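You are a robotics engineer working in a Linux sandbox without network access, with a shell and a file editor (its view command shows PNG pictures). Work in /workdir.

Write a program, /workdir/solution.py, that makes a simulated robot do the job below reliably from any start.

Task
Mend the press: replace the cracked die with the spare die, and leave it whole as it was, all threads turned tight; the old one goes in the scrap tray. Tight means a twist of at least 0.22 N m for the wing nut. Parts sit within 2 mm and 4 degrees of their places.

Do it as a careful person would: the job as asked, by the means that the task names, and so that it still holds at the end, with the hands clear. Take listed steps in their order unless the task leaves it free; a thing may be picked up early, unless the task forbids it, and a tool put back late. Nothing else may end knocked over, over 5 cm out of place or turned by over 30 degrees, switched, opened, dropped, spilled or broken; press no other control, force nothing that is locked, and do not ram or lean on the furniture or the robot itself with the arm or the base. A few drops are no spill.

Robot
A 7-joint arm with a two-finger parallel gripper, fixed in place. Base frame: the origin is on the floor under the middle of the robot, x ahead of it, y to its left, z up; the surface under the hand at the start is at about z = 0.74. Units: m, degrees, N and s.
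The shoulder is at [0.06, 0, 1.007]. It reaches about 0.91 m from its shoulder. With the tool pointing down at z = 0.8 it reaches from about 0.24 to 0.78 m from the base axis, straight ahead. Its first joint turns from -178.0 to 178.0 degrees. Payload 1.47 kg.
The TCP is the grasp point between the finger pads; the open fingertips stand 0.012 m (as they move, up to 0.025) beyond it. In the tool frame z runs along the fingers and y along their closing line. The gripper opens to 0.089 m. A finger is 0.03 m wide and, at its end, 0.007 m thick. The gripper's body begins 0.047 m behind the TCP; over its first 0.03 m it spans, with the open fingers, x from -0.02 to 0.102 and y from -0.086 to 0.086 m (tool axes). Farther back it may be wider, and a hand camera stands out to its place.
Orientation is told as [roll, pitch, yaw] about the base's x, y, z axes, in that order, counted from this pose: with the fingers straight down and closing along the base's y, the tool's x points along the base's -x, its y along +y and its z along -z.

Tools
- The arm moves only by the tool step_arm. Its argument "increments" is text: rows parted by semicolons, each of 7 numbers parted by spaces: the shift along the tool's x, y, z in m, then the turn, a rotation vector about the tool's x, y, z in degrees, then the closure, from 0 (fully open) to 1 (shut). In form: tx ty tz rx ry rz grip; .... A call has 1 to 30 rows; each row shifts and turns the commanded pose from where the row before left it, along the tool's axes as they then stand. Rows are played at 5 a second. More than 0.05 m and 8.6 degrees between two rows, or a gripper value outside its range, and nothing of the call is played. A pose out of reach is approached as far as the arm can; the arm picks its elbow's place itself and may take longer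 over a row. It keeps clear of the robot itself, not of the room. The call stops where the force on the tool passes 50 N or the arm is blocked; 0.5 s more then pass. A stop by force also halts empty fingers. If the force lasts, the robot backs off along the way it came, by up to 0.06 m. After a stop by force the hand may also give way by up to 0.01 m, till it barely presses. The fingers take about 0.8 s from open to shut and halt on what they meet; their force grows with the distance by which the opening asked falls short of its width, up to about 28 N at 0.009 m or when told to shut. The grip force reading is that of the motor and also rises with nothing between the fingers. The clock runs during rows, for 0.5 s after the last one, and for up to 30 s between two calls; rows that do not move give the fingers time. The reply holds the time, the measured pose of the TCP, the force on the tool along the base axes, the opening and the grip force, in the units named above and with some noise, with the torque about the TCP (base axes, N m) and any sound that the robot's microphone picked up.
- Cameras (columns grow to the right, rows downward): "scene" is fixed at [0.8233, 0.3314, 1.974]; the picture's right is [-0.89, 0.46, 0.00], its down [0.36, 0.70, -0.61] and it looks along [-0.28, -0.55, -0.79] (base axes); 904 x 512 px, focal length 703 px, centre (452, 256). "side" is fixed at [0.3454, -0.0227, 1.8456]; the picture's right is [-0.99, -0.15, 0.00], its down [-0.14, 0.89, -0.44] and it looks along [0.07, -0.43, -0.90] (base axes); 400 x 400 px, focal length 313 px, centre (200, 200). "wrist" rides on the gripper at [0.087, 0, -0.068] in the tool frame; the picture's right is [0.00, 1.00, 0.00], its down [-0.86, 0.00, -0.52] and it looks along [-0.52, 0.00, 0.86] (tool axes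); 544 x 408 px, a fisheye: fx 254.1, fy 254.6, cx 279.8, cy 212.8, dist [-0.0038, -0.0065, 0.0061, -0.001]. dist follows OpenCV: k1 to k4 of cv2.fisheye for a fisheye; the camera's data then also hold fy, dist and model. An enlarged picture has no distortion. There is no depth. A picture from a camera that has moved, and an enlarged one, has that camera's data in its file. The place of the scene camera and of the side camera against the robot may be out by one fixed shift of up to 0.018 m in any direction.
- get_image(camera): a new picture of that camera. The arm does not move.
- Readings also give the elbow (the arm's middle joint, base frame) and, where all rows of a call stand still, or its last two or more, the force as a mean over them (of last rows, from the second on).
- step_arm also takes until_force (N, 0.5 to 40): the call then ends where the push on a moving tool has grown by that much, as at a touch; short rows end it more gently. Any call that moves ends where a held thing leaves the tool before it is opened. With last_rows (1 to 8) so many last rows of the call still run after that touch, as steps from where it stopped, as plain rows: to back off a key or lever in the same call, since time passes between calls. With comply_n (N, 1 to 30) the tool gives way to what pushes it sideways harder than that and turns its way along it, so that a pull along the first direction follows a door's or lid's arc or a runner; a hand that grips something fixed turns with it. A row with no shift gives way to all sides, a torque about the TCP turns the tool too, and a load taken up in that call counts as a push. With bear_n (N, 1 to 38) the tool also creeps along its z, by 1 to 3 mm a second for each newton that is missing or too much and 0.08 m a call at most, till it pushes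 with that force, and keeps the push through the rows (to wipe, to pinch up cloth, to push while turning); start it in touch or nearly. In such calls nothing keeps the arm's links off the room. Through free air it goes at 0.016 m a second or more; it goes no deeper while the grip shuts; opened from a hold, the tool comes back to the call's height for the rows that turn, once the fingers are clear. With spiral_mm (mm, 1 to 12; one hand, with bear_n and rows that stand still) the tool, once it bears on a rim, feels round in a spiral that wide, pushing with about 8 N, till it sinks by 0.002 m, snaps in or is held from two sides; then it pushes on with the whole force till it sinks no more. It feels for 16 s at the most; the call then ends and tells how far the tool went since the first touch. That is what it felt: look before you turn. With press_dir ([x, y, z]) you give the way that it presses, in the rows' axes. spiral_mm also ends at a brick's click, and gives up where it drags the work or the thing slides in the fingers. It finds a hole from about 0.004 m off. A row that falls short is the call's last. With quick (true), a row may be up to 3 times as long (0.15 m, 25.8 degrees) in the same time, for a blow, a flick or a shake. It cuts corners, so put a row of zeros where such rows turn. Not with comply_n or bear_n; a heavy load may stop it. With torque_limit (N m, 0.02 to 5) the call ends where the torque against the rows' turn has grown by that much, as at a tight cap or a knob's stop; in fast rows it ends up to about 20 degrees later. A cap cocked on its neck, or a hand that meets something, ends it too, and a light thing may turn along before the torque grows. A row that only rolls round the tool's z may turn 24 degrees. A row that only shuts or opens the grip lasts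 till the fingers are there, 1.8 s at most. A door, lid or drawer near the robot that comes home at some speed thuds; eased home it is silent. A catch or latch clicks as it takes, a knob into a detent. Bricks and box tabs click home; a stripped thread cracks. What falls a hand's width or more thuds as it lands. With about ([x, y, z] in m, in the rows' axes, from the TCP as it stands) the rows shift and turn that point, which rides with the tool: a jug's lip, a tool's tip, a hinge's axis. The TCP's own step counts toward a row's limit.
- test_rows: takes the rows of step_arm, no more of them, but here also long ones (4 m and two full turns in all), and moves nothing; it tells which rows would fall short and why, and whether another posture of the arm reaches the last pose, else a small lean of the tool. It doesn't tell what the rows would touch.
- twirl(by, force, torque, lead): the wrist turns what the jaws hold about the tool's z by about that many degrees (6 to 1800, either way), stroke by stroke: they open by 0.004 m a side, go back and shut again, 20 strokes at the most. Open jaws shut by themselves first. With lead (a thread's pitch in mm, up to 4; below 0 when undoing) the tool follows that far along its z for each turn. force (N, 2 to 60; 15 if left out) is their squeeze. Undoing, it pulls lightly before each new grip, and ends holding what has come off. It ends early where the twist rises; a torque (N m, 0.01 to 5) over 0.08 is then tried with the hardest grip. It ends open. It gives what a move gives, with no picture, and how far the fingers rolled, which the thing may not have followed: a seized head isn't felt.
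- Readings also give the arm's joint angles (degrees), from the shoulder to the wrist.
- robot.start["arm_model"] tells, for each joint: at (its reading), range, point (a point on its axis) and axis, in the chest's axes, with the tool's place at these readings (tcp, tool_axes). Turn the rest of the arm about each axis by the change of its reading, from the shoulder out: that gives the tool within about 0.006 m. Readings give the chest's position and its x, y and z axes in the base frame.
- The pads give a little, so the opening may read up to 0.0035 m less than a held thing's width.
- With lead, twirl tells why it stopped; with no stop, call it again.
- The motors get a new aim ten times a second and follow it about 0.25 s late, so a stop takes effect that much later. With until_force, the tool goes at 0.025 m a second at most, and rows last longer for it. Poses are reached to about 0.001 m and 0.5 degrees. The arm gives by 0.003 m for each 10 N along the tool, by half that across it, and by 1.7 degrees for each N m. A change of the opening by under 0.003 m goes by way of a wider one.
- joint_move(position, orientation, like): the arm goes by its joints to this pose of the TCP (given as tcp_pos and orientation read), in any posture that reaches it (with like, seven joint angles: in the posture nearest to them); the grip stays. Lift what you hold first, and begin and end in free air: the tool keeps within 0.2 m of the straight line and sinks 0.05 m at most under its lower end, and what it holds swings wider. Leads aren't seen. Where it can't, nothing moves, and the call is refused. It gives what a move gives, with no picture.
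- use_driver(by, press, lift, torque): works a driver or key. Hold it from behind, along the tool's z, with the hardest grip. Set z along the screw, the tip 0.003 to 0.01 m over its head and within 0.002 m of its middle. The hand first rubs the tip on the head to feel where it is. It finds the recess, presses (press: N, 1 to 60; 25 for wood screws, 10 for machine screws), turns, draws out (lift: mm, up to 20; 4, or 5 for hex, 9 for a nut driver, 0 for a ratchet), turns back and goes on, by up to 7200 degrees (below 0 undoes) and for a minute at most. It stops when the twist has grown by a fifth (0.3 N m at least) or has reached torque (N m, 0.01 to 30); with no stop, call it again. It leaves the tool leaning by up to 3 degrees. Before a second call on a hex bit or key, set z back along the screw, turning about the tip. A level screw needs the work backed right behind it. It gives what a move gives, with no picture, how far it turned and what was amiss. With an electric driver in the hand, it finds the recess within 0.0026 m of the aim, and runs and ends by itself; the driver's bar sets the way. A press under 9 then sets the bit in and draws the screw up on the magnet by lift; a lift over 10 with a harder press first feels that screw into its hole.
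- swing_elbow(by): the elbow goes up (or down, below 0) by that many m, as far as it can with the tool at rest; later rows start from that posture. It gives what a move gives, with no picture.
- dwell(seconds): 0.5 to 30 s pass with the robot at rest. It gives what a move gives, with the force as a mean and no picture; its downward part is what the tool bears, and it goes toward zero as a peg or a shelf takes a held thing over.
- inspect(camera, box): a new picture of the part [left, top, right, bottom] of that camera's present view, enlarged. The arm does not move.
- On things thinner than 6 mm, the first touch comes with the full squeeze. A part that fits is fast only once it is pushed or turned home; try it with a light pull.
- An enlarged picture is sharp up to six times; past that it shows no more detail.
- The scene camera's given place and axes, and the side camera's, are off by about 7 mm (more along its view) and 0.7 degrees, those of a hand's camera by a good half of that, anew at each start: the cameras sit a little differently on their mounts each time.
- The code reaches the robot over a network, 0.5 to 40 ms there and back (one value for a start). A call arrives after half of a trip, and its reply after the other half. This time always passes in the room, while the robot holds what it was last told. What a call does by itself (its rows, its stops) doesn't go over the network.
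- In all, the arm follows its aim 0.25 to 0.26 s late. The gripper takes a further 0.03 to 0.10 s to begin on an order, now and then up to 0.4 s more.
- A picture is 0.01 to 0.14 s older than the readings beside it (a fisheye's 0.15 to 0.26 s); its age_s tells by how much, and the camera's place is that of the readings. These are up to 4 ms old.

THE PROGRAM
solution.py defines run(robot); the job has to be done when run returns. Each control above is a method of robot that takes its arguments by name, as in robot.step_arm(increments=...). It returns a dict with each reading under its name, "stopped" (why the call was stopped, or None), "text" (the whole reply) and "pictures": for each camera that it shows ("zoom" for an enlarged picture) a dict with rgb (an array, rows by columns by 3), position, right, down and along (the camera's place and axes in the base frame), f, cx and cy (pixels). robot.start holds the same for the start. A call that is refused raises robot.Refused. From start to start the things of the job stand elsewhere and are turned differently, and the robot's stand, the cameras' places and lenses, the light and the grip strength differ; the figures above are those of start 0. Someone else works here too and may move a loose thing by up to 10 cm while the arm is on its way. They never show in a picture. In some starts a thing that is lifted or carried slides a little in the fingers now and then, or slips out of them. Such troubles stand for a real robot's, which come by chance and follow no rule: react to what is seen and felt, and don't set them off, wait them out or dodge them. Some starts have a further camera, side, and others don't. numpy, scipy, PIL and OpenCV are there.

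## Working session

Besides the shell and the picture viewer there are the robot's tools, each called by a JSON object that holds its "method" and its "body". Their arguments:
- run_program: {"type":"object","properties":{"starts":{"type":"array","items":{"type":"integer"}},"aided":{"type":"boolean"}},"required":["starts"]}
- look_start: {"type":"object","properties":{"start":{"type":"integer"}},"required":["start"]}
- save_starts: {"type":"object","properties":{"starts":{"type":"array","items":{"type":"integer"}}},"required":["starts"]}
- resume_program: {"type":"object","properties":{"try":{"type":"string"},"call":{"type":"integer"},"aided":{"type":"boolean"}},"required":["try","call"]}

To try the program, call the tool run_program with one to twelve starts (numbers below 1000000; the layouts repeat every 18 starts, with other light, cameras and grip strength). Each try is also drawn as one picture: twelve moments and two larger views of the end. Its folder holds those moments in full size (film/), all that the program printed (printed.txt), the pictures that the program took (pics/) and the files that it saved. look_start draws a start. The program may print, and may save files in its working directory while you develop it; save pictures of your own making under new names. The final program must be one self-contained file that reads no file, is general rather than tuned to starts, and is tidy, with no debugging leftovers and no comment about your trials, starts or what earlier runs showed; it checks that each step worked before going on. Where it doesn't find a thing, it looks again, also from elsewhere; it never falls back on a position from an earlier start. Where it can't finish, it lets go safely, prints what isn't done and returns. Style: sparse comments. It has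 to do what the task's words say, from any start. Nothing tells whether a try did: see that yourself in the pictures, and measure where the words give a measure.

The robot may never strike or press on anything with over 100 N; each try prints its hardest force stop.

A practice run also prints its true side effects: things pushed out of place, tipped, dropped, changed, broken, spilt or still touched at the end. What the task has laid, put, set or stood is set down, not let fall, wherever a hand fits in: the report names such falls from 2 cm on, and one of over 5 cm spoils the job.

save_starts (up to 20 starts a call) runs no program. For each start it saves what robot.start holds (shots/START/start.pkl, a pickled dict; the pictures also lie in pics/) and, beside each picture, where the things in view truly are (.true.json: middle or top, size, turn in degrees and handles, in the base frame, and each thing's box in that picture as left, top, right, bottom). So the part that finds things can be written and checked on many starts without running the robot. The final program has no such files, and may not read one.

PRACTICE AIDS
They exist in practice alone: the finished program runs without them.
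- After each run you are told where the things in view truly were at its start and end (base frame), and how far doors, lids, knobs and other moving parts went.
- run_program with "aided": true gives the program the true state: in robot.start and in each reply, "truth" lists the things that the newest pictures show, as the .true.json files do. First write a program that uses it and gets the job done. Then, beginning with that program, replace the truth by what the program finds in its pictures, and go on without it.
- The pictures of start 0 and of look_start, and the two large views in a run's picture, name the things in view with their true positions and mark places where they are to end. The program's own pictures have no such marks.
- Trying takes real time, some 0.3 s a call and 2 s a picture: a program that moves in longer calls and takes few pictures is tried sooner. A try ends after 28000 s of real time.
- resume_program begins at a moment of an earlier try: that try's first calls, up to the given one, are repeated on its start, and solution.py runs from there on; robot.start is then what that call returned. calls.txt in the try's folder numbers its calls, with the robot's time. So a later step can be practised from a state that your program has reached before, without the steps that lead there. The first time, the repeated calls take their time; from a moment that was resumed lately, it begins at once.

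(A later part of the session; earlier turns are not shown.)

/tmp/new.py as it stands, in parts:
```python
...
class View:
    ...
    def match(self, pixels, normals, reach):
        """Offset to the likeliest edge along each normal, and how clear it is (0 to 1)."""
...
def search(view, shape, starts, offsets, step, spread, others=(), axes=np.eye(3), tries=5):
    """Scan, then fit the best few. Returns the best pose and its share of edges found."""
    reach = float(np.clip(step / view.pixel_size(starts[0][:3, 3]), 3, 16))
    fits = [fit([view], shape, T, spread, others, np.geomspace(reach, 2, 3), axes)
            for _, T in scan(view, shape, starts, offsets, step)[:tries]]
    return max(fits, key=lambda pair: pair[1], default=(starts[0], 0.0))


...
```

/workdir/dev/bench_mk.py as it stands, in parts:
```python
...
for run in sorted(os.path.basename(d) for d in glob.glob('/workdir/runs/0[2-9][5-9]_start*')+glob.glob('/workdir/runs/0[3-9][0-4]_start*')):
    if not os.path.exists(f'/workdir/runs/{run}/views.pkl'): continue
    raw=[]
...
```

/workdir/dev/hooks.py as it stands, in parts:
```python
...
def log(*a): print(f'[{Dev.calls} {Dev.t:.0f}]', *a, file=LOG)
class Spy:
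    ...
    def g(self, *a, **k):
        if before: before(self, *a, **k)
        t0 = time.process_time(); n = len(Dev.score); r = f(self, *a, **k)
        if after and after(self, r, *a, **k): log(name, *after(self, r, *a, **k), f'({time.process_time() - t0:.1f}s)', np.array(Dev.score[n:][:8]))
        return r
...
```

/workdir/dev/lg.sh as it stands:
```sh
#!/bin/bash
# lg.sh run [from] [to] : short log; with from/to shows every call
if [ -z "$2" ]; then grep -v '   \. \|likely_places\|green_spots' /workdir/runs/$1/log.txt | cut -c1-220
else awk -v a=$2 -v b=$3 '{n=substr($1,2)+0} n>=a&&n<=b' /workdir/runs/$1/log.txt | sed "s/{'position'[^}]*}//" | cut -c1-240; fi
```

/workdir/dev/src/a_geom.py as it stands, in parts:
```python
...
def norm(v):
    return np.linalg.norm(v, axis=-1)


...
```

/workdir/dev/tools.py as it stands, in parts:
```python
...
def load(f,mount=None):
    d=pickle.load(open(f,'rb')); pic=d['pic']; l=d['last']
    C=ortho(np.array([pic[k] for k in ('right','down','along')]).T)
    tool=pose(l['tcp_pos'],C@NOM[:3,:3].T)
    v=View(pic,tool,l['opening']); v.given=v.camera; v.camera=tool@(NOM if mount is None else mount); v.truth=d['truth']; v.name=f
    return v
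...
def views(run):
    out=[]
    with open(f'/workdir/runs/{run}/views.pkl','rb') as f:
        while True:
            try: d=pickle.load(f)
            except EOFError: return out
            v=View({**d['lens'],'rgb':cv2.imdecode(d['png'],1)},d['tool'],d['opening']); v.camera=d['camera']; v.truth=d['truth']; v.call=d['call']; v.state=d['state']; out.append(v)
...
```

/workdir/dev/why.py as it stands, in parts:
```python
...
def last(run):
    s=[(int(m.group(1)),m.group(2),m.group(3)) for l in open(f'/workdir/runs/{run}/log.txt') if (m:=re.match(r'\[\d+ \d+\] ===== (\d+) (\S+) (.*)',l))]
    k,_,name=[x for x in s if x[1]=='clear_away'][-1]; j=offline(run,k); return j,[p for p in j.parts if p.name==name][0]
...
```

{"method": "run_program", "body": {"starts": [250,251,252,253,254,255,256,257,258,259,260,261], "aided": true}}

```text
start 250: the program ran to its end; ended at 990 s after 662 calls; force stops 0; side effects: none; picture: runs/035_start250/film.png
truly, at the start (base frame, m): spare die middle [0.438, -0.119, 0.751], turned 55.0 degrees; brass barrel middle [0.438, -0.375, 0.862], turned -135.0 degrees; press bridge middle [0.438, -0.375, 0.936], turned -135.0 degrees; wing nut middle [0.481, -0.332, 0.929], turned -135.0 degrees; wing nut middle [0.396, -0.417, 0.929], turned -135.0 degrees; scrap tray top [0.279, -0.527, 0.744], turned -135.0 degrees
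truly, at the end (base frame, m): spare die middle [0.437, -0.373, 0.815], turned -15.0 degrees; brass barrel middle [0.438, -0.374, 0.862], turned -135.0 degrees; press bridge middle [0.437, -0.373, 0.936], turned -135.0 degrees; wing nut middle [0.48, -0.331, 0.929], turned -179.0 degrees; wing nut middle [0.395, -0.416, 0.929], turned -169.0 degrees; cracked die middle [0.28, -0.527, 0.755], turned -90.0 degrees; scrap tray top [0.279, -0.527, 0.744], turned -135.0 degrees; press stand middle [0.437, -0.374, 0.836], turned -135.0 degrees; scrap tray middle [0.279, -0.527, 0.755], turned -135.0 degrees
end [] 0 662 989.6

start 251: the program ran to its end; ended at 1115 s after 719 calls; force stops 0; side effects: none; picture: runs/035_start251/film.png
truly, at the start (base frame, m): spare die middle [0.282, -0.371, 0.751], turned 62.0 degrees; brass barrel middle [0.332, -0.552, 0.862], turned -135.0 degrees; press bridge middle [0.332, -0.552, 0.936], turned -135.0 degrees; wing nut middle [0.375, -0.509, 0.929], turned -135.0 degrees; wing nut middle [0.29, -0.594, 0.929], turned -135.0 degrees; scrap tray top [0.173, -0.704, 0.744], turned -135.0 degrees
truly, at the end (base frame, m): spare die middle [0.331, -0.551, 0.815], turned 45.0 degrees; brass barrel middle [0.331, -0.55, 0.862], turned -136.0 degrees; press bridge middle [0.331, -0.55, 0.936], turned -135.0 degrees; wing nut middle [0.374, -0.508, 0.929], turned -180.0 degrees; wing nut middle [0.289, -0.593, 0.929], turned -171.0 degrees; cracked die middle [0.174, -0.704, 0.755], turned -90.0 degrees; scrap tray top [0.173, -0.704, 0.744], turned -135.0 degrees; press stand middle [0.331, -0.55, 0.836], turned -135.0 degrees; scrap tray middle [0.173, -0.704, 0.755], turned -135.0 degrees
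end [] 2 719 1114.5

start 252: the program ran to its end; ended at 938 s after 632 calls; force stops 0; side effects: none; picture: runs/035_start252/film.png
truly, at the start (base frame, m): spare die middle [0.519, -0.54, 0.751], turned -83.0 degrees; brass barrel middle [0.332, -0.481, 0.862], turned -135.0 degrees; press bridge middle [0.332, -0.481, 0.936], turned -135.0 degrees; wing nut middle [0.375, -0.438, 0.929], turned -135.0 degrees; wing nut middle [0.29, -0.523, 0.929], turned -135.0 degrees; scrap tray top [0.173, -0.633, 0.744], turned -135.0 degrees; press stand middle [0.332, -0.481, 0.836], turned -135.0 degrees
truly, at the end (base frame, m): spare die middle [0.331, -0.481, 0.815], turned -135.0 degrees; brass barrel middle [0.331, -0.481, 0.862], turned -135.0 degrees; press bridge middle [0.331, -0.48, 0.936], turned -136.0 degrees; wing nut middle [0.374, -0.438, 0.929], turned -178.0 degrees; wing nut middle [0.289, -0.523, 0.929], turned -171.0 degrees; cracked die middle [0.17, -0.635, 0.755], turned -90.0 degrees; scrap tray top [0.173, -0.633, 0.744], turned -135.0 degrees; press stand middle [0.331, -0.481, 0.836], turned -135.0 degrees; scrap tray middle [0.173, -0.633, 0.755], turned -135.0 degrees
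end [] 0 632 938.3

start 253: the program ran to its end; ended at 970 s after 626 calls; force stops 0; side effects: none; picture: runs/035_start253/film.png
truly, at the start (base frame, m): spare die middle [0.618, -0.457, 0.751], turned 43.0 degrees; brass barrel middle [0.438, -0.516, 0.862], turned -135.0 degrees; press bridge middle [0.438, -0.516, 0.936], turned -135.0 degrees; wing nut middle [0.481, -0.474, 0.929], turned -135.0 degrees; wing nut middle [0.396, -0.559, 0.929], turned -135.0 degrees; scrap tray top [0.279, -0.668, 0.744], turned -135.0 degrees
truly, at the end (base frame, m): spare die middle [0.437, -0.516, 0.815], turned -15.0 degrees; brass barrel middle [0.437, -0.515, 0.862], turned -135.0 degrees; press bridge middle [0.437, -0.515, 0.936], turned -136.0 degrees; wing nut middle [0.479, -0.473, 0.929], turned 180.0 degrees; wing nut middle [0.394, -0.558, 0.929], turned -169.0 degrees; cracked die middle [0.279, -0.668, 0.755], turned -90.0 degrees; scrap tray top [0.279, -0.668, 0.744], turned -135.0 degrees; press stand middle [0.437, -0.515, 0.836], turned -135.0 degrees; scrap tray middle [0.279, -0.668, 0.755], turned -135.0 degrees
end [] 0 626 969.8

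start 254: the program ran to its end; ended at 932 s after 610 calls; force stops 0; side effects: none; picture: runs/035_start254/film.png
truly, at the start (base frame, m): spare die middle [0.487, -0.262, 0.751], turned 121.0 degrees; brass barrel middle [0.403, -0.41, 0.862], turned -135.0 degrees; press bridge middle [0.403, -0.41, 0.936], turned -135.0 degrees; wing nut middle [0.445, -0.368, 0.929], turned -135.0 degrees; wing nut middle [0.361, -0.453, 0.929], turned -135.0 degrees; scrap tray top [0.244, -0.562, 0.744], turned -135.0 degrees; press stand middle [0.403, -0.41, 0.836], turned -135.0 degrees
truly, at the end (base frame, m): spare die middle [0.401, -0.409, 0.815], turned 104.0 degrees; brass barrel middle [0.401, -0.409, 0.862], turned -135.0 degrees; press bridge middle [0.402, -0.409, 0.936], turned -136.0 degrees; wing nut middle [0.444, -0.367, 0.929], turned -1.0 degrees; wing nut middle [0.359, -0.451, 0.929], turned -172.0 degrees; cracked die middle [0.245, -0.563, 0.755], turned -90.0 degrees; scrap tray top [0.244, -0.562, 0.744], turned -135.0 degrees; press stand middle [0.402, -0.409, 0.836], turned -135.0 degrees; scrap tray middle [0.244, -0.562, 0.755], turned -135.0 degrees
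end [] 0 610 931.8

start 255: the program ran to its end; ended at 1011 s after 658 calls; force stops 0; side effects: none; picture: runs/035_start255/film.png
truly, at the start (base frame, m): spare die middle [0.467, -0.307, 0.751], turned 22.0 degrees; brass barrel middle [0.474, -0.481, 0.862], turned -135.0 degrees; press bridge middle [0.474, -0.481, 0.936], turned -135.0 degrees; wing nut middle [0.516, -0.439, 0.929], turned -135.0 degrees; wing nut middle [0.431, -0.523, 0.929], turned -135.0 degrees; scrap tray top [0.315, -0.633, 0.744], turned -135.0 degrees
truly, at the end (base frame, m): spare die middle [0.474, -0.48, 0.815], turned -76.0 degrees; brass barrel middle [0.474, -0.48, 0.862], turned -135.0 degrees; press bridge middle [0.474, -0.48, 0.936], turned -135.0 degrees; wing nut middle [0.516, -0.438, 0.929], turned 4.0 degrees; wing nut middle [0.431, -0.522, 0.929], turned -172.0 degrees; cracked die middle [0.314, -0.633, 0.755], turned -90.0 degrees; scrap tray top [0.315, -0.633, 0.744], turned -135.0 degrees; press stand middle [0.473, -0.48, 0.836], turned -135.0 degrees; scrap tray middle [0.315, -0.633, 0.755], turned -135.0 degrees
end [] 1 658 1010.5

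start 256: the program ran to its end; ended at 1035 s after 659 calls; force stops 0; side effects: none; picture: runs/035_start256/film.png
truly, at the start (base frame, m): spare die middle [0.51, -0.311, 0.751], turned -116.0 degrees; brass barrel middle [0.368, -0.446, 0.862], turned -135.0 degrees; press bridge middle [0.368, -0.446, 0.936], turned -135.0 degrees; wing nut middle [0.41, -0.403, 0.929], turned -135.0 degrees; wing nut middle [0.325, -0.488, 0.929], turned -135.0 degrees; scrap tray top [0.208, -0.598, 0.744], turned -135.0 degrees
truly, at the end (base frame, m): spare die middle [0.366, -0.445, 0.815], turned 164.0 degrees; brass barrel middle [0.366, -0.445, 0.862], turned -135.0 degrees; press bridge middle [0.365, -0.444, 0.936], turned -135.0 degrees; wing nut middle [0.408, -0.402, 0.929], turned -176.0 degrees; wing nut middle [0.323, -0.486, 0.929], turned -175.0 degrees; cracked die middle [0.206, -0.6, 0.755], turned -90.0 degrees; scrap tray top [0.208, -0.598, 0.744], turned -135.0 degrees; press stand middle [0.366, -0.444, 0.836], turned -135.0 degrees; scrap tray middle [0.208, -0.598, 0.755], turned -135.0 degrees
end [] 1 659 1034.8

start 257: the program ran to its end; ended at 1019 s after 666 calls; force stops 0; side effects: none; picture: runs/035_start257/film.png
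truly, at the start (base frame, m): spare die middle [0.692, -0.288, 0.751], turned 108.0 degrees; brass barrel middle [0.474, -0.41, 0.862], turned -135.0 degrees; press bridge middle [0.474, -0.41, 0.936], turned -135.0 degrees; wing nut middle [0.516, -0.368, 0.929], turned -135.0 degrees; wing nut middle [0.431, -0.453, 0.929], turned -135.0 degrees; scrap tray top [0.315, -0.562, 0.744], turned -135.0 degrees
truly, at the end (base frame, m): spare die middle [0.474, -0.41, 0.815], turned 46.0 degrees; brass barrel middle [0.474, -0.41, 0.862], turned -135.0 degrees; press bridge middle [0.474, -0.41, 0.936], turned -135.0 degrees; wing nut middle [0.516, -0.367, 0.929], turned -176.0 degrees; wing nut middle [0.431, -0.452, 0.929], turned -176.0 degrees; cracked die middle [0.314, -0.562, 0.755], turned 180.0 degrees; scrap tray top [0.315, -0.562, 0.744], turned -135.0 degrees; press stand middle [0.474, -0.409, 0.836], turned -135.0 degrees; scrap tray middle [0.315, -0.562, 0.755], turned -135.0 degrees
end [] 1 666 1018.5

start 258: the program ran to its end; ended at 1036 s after 705 calls; force stops 0; side effects: none; picture: runs/035_start258/film.png
truly, at the start (base frame, m): spare die middle [0.493, -0.294, 0.751], turned 43.0 degrees; brass barrel middle [0.368, -0.445, 0.862], turned -135.0 degrees; press bridge middle [0.368, -0.445, 0.936], turned -135.0 degrees; wing nut middle [0.41, -0.403, 0.929], turned -135.0 degrees; wing nut middle [0.325, -0.488, 0.929], turned -135.0 degrees; scrap tray top [0.209, -0.598, 0.744], turned -135.0 degrees; press stand middle [0.368, -0.445, 0.836], turned -135.0 degrees
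truly, at the end (base frame, m): spare die middle [0.366, -0.444, 0.815], turned -15.0 degrees; brass barrel middle [0.366, -0.444, 0.862], turned -135.0 degrees; press bridge middle [0.366, -0.444, 0.936], turned -135.0 degrees; wing nut middle [0.409, -0.402, 0.929], turned -176.0 degrees; wing nut middle [0.324, -0.487, 0.929], turned -178.0 degrees; cracked die middle [0.206, -0.6, 0.755], turned -90.0 degrees; scrap tray top [0.209, -0.598, 0.744], turned -135.0 degrees; press stand middle [0.367, -0.445, 0.836], turned -135.0 degrees; scrap tray middle [0.209, -0.598, 0.755], turned -135.0 degrees
end [] 1 705 1036.4

start 259: the program ran to its end; ended at 901 s after 595 calls; force stops 0; side effects: none; picture: runs/035_start259/film.png
truly, at the start (base frame, m): spare die middle [0.442, 0.239, 0.751], turned -84.0 degrees; brass barrel middle [0.525, 0.045, 0.862], turned -90.0 degrees; press bridge middle [0.525, 0.045, 0.936], turned -90.0 degrees; wing nut middle [0.525, 0.105, 0.929], turned -90.0 degrees; wing nut middle [0.525, -0.015, 0.929], turned -90.0 degrees; scrap tray top [0.52, -0.175, 0.744], turned -90.0 degrees; press stand middle [0.525, 0.045, 0.836], turned -90.0 degrees
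truly, at the end (base frame, m): spare die middle [0.525, 0.045, 0.815], turned -90.0 degrees; brass barrel middle [0.524, 0.045, 0.862], turned -90.0 degrees; press bridge middle [0.524, 0.045, 0.936], turned -90.0 degrees; wing nut middle [0.524, 0.105, 0.929], turned -127.0 degrees; wing nut middle [0.524, -0.015, 0.929], turned -131.0 degrees; cracked die middle [0.521, -0.175, 0.755], turned -180.0 degrees; scrap tray top [0.52, -0.175, 0.744], turned -90.0 degrees; press stand middle [0.524, 0.045, 0.836], turned -90.0 degrees; scrap tray middle [0.52, -0.175, 0.755], turned -90.0 degrees
end [] 0 595 901.0

start 260: the program ran to its end; ended at 912 s after 619 calls; force stops 0; side effects: none; picture: runs/035_start260/film.png
truly, at the start (base frame, m): spare die middle [0.403, -0.351, 0.751], turned 33.0 degrees; brass barrel middle [0.332, -0.481, 0.862], turned -135.0 degrees; press bridge middle [0.332, -0.481, 0.936], turned -135.0 degrees; wing nut middle [0.375, -0.438, 0.929], turned -135.0 degrees; wing nut middle [0.29, -0.523, 0.929], turned -135.0 degrees; scrap tray top [0.173, -0.633, 0.744], turned -135.0 degrees; press stand middle [0.332, -0.481, 0.836], turned -135.0 degrees
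truly, at the end (base frame, m): spare die middle [0.331, -0.48, 0.815], turned -75.0 degrees; brass barrel middle [0.331, -0.48, 0.862], turned -136.0 degrees; press bridge middle [0.331, -0.48, 0.936], turned -136.0 degrees; wing nut middle [0.374, -0.438, 0.929], turned -177.0 degrees; wing nut middle [0.288, -0.522, 0.929], turned -175.0 degrees; cracked die middle [0.172, -0.634, 0.755], turned -90.0 degrees; scrap tray top [0.173, -0.633, 0.744], turned -135.0 degrees; press stand middle [0.331, -0.48, 0.836], turned -136.0 degrees; scrap tray middle [0.173, -0.633, 0.755], turned -135.0 degrees
end [] 0 619 912.3

start 261: the program ran to its end; ended at 949 s after 626 calls; force stops 0; side effects: none; picture: runs/035_start261/film.png
truly, at the start (base frame, m): spare die middle [0.433, -0.158, 0.751], turned -45.0 degrees; brass barrel middle [0.403, -0.41, 0.862], turned -135.0 degrees; press bridge middle [0.403, -0.41, 0.936], turned -135.0 degrees; wing nut middle [0.445, -0.368, 0.929], turned -135.0 degrees; wing nut middle [0.361, -0.453, 0.929], turned -135.0 degrees; scrap tray top [0.244, -0.562, 0.744], turned -135.0 degrees; press stand middle [0.403, -0.41, 0.836], turned -135.0 degrees; scrap tray middle [0.244, -0.562, 0.755], turned -135.0 degrees
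truly, at the end (base frame, m): spare die middle [0.403, -0.41, 0.815], turned -135.0 degrees; brass barrel middle [0.403, -0.41, 0.862], turned -134.0 degrees; press bridge middle [0.403, -0.409, 0.936], turned -135.0 degrees; wing nut middle [0.445, -0.367, 0.929], turned 0.0 degrees; wing nut middle [0.36, -0.452, 0.929], turned -170.0 degrees; cracked die middle [0.244, -0.562, 0.755], turned -90.0 degrees; scrap tray top [0.244, -0.562, 0.744], turned -135.0 degrees; press stand middle [0.403, -0.409, 0.836], turned -135.0 degrees; scrap tray middle [0.244, -0.562, 0.755], turned -135.0 degrees
end [] 0 626 949.3
```

```bash
cd /workdir; grep -H TROUBLE runs/035_*/log.txt | sed 's/runs.035_start//; s/.log.txt//' | cut -c1-170; pgrep -af plansim | wc -l; wc -l /tmp/pa.txt; awk '$3=="FAIL"' /tmp/pa.txt; cat > dev/drift.py <<'EOF'
# drift.py RUN... : true stand position at each picture, by step
import sys,pickle,re,numpy as np
for run in sys.argv[1:]:
    steps=[(int(m.group(1)),m.group(2)[:3]+':'+m.group(3)[:3]) for l in open(f'/workdir/runs/{run}/log.txt') if (m:=re.match(r'\[(\d+) \d+\] ===== \d+ (\S+) (.*)',l))]
    S=[(int(m.group(1)),np.array(m.group(2).split(),float)) for l in open(f'/workdir/runs/{run}/log.txt') if (m:=re.match(r'\[(\d+) \d+\] (?:sight press True|calibrate True) \[(.*?)\]',l))]
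    T=[]
    with open(f'/workdir/runs/{run}/views.pkl','rb') as f:
        while True:
            try: d=pickle.load(f)
            except EOFError: break
            t=[x for x in d['truth'] if x['name']=='press stand' and 'centre' in x]
            if t: T.append((d['call'],np.array(t[0]['centre'][:2])*1000))
    out=[]; last=T[0][1]; 
    for c,p in T:
        if np.abs(p-last).max()>0.5: out.append(f"{[n for k,n in steps if k<c][-1]}@{c}{(p-T[0][1]).round().astype(int).tolist()}"); last=p
    print(run[-3:],' '.join(out).replace(', ',','))
EOF
python3 dev/drift.py $(ls runs | grep 035_)
```

```text
251:[223 380] TROUBLE clear_away stopped in row 5: the held thing left the tool < clear_away set_down carry travel move play
251:[379 624] TROUBLE put_on the bridge is not where it should be < put_on grip confirm lose
255:[357 560] TROUBLE put_on the first wing nut is not where it should be < put_on grip confirm lose
256:[331 544] TROUBLE put_on the first wing nut is not where it should be < put_on grip confirm lose
257:[268 448] TROUBLE put_on the spare die is not where it should be < put_on grip confirm lose
258:[266 444] TROUBLE put_on stopped in row 8: the held thing left the tool < put_on insert carry travel move play
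1
44 /tmp/pa.txt
250 cle:sec@107[0,1] cle:fir@184[0,0] cle:cra@247[0,1] put:sec@397[-1,1]
251 cle:sec@110[0,1] put:sec@505[-1,1] tig:sec@578[-1,2]
252 put:sec@417[-1,0]
253 put:sec@416[-1,0] tig:sec@490[-1,1]
254 cle:fir@189[-1,0] put:sec@401[-1,1]
255 tig:sec@525[-1,1]
256 cle:sec@109[-1,1] put:sec@446[-2,1] tig:sec@521[-2,2]
257 tig:sec@518[0,1] tig:sec@624[0,0] tig:fir@648[0,1]
258 cle:fir@185[-1,0]
259 tig:sec@460[-1,0]
260 cle:sec@109[0,1] cle:fir@184[-1,1]
261 tig:fir@506[0,1]
```

```bash
cd /workdir; cat > dev/lat.py <<'EOF'
import sys,re,numpy as np
np.set_printoptions(precision=1,suppress=True,linewidth=200)
run,a,b=sys.argv[1],int(sys.argv[2]),int(sys.argv[3]); ref=None
for l in open(f'/workdir/runs/{run}/log.txt'):
    m=re.match(r'\[(\d+) \d+\]',l)
    if not m or not a<=int(m.group(1))<=b: continue
    if (g:=re.search(r'sight (.*?) True \[(.*?)\].*err \[(.*?)\]',l)):
        p=np.array(g.group(2).split(),float); print(m.group(1),'sight',g.group(1),p,'err',g.group(3))
        if 'nut' in g.group(1): ref=p
    elif (g:=re.search(r'\. step_ (\d+) (\{.*?\})? ?\[(.*?)\] \[(.*?)\] F \[(.*?)\].*op (\S+) j \S+ (\S+)',l)) and ref is not None:
        p=np.array(g.group(3).split(','),float)*1000; F=np.array(g.group(5).split(','),float); r=(ref-[60,0,0])*[1,1,0]; r/=np.linalg.norm(r); t=np.array([-r[1],r[0],0]); d=p-ref
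        print(f"{m.group(1)} n{g.group(1)} j7 {float(g.group(7)):4.0f} op {float(g.group(6))*1000:2.0f} d {d@r:4.1f} {d@t:4.1f} F {F@r:4.1f} {F@t:4.1f} {F[2]:4.1f}",end=' |' + ('\n' if float(g.group(6))<0.006 and g.group(1)=='2' else ''))
EOF
python3 dev/lat.py 035_start256 42 80; echo; dev/lg.sh 035_start256 | grep '=====' | tr '\n' ' ' | cut -c1-900
```

```text
45 sight second wing nut [ 409.4 -403.1  928.8] err -0.62 -0.13 -0.25
46 n2 j7   86 op 22 d -0.1 -0.5 F -0.6  0.5  0.3 |47 n7 j7   86 op 22 d -0.0  0.2 F  0.6  0.2  0.6 |48 n2 j7   86 op  4 d  0.2  0.1 F  0.8 -0.1  0.0 |
49 n8 j7  -88 op  4 d  0.1  0.8 F  1.7  2.5  0.1 |50 n11 j7   89 op 22 d  0.2 -0.3 F -0.1  0.2 -0.6 |51 n3 j7   89 op 22 d  0.3  0.1 F -0.5  0.2 -0.2 |52 n2 j7   89 op  4 d  0.3  0.1 F -0.2  0.2  0.1 |
53 n8 j7  -88 op  4 d  0.2  1.0 F  1.2  2.0 -0.9 |54 n11 j7   90 op 22 d  0.2 -0.7 F -0.2  0.2  0.3 |55 n3 j7   89 op 22 d -0.3 -0.3 F -0.3 -1.2 -0.1 |56 n2 j7   89 op  4 d  0.2 -0.4 F  0.6 -0.1 -0.0 |
57 n8 j7  -87 op  4 d  0.2  1.2 F  1.4  2.2 -0.2 |58 n11 j7   90 op 22 d -0.1 -0.0 F -0.2 -0.6  0.9 |59 n3 j7   90 op 22 d  0.0 -0.1 F  1.0  1.0 -0.7 |60 n2 j7   90 op  4 d  0.2 -0.2 F  0.5 -0.0 -0.0 |
61 n8 j7  -87 op  4 d  0.1  1.0 F  1.1  1.9  0.0 |62 n11 j7   91 op 22 d -0.4  0.6 F -0.2  0.3 -0.5 |63 n3 j7   90 op 22 d  0.1  0.1 F  0.2  0.2  0.4 |64 n2 j7   90 op  4 d  0.1  0.0 F -0.1  0.4  0.1 |
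65 n9 j7  -88 op  4 d -0.0  1.2 F  1.4  2.8  0.1 |66 n11 j7   90 op 22 d  0.6  0.1 F -0.1 -0.1  0.1 |67 n3 j7   90 op 22 d  0.0 -0.5 F -0.8  0.3  0.2 |68 n2 j7   90 op  4 d  0.0 -0.5 F -0.3  0.1 -0.1 |
69 n9 j7  -88 op  4 d -0.3  1.6 F  0.7  2.5  0.5 |70 n11 j7   90 op 22 d  0.5  0.4 F  0.7 -0.5  0.6 |71 n3 j7   90 op 22 d  0.4  0.1 F  0.5 -0.7  1.1 |72 n2 j7   90 op  4 d  0.2 -0.0 F -0.2  0.1  0.2 |
73 n8 j7  -88 op  4 d  0.1  0.8 F  1.7  2.2  0.0 |74 n11 j7   90 op 22 d -0.3  0.2 F -0.2 -0.5 -0.1 |75 n3 j7   90 op 22 d  0.2  0.3 F  0.5 -0.5  0.6 |76 n2 j7   90 op  4 d  0.2  0.3 F  0.4 -0.1  0.1 |
77 n8 j7  -87 op  4 d  0.2  0.9 F -1.5  2.2  0.3 |78 n11 j7   90 op 22 d -0.1  0.1 F  0.0  0.0  0.3 |79 n3 j7   90 op 22 d -0.1 -0.3 F  0.3  0.2  0.5 |80 n2 j7   90 op  4 d  0.1 -0.2 F  0.2  0.1  0.3 |

[0 0] ===== 0 find_press press [20 28] ===== 1 find scrap tray [31 42] ===== 2 find spare die [41 59] ===== 3 clear_away second wing nut [115 195] ===== 4 clear_away first wing nut [190 333] ===== 5 clear_away bridge [209 360] ===== 6 clear_away barrel [228 392] ===== 7 clear_away cracked die [254 428] ===== 8 put_on spare die [277 464] ===== 9 put_on barrel [297 494] ===== 10 put_on bridge [316 523] ===== 11 put_on first wing nut [333 548] ===== 12 find first wing nut [352 577] ===== 13 put_on first wing nut [371 625] ===== 14 put_on first wing nut [441 751] ===== 15 put_on second wing nut [514 878] ===== 16 tighten second wing nut [533 896] ===== 17 tighten first wing nut [554 917] ===== 18 tighten second wing nut [578 945] ===== 19 tighten first wing nut [610 982] ===== 20 tighten second wing nut [634 1007] ===== 21 tighten first wing nut 
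```

```bash
cd /workdir; ls; ls dev; wc -l dev/src/*; awk '$3=="FAIL"' /tmp/pa.txt | head; wc -l /tmp/pa.txt; pgrep -fa plansim
```

```text
dev
pics
runs
shots
solution.py
start0
aided.py
aided2.py
bench.py
bench_mk.py
build.py
cand_031.py
cand_035.py
dims.py
dr.sh
drift.py
env.py
good_030.py
hooks.py
lat.py
layouts.py
lg.sh
lib0.py
models_p.py
mont.py
plansim.py
planwhy.py
pp.sh
pshow.py
slipstat.py
src
sub.py
sw.sh
t1.py
t2.py
t3.py
t4.py
t5.py
t6.py
t7.py
tools.py
why.py
x_after.py
x_drop.py
x_sweep.py
  194 dev/src/a_geom.py
   67 dev/src/b_hand.py
   61 dev/src/b_parts.py
  187 dev/src/c_vis.py
  160 dev/src/d_arm.py
  339 dev/src/e_cell.py
  534 dev/src/f_job.py
 1542 total
45 /tmp/pa.txt
```

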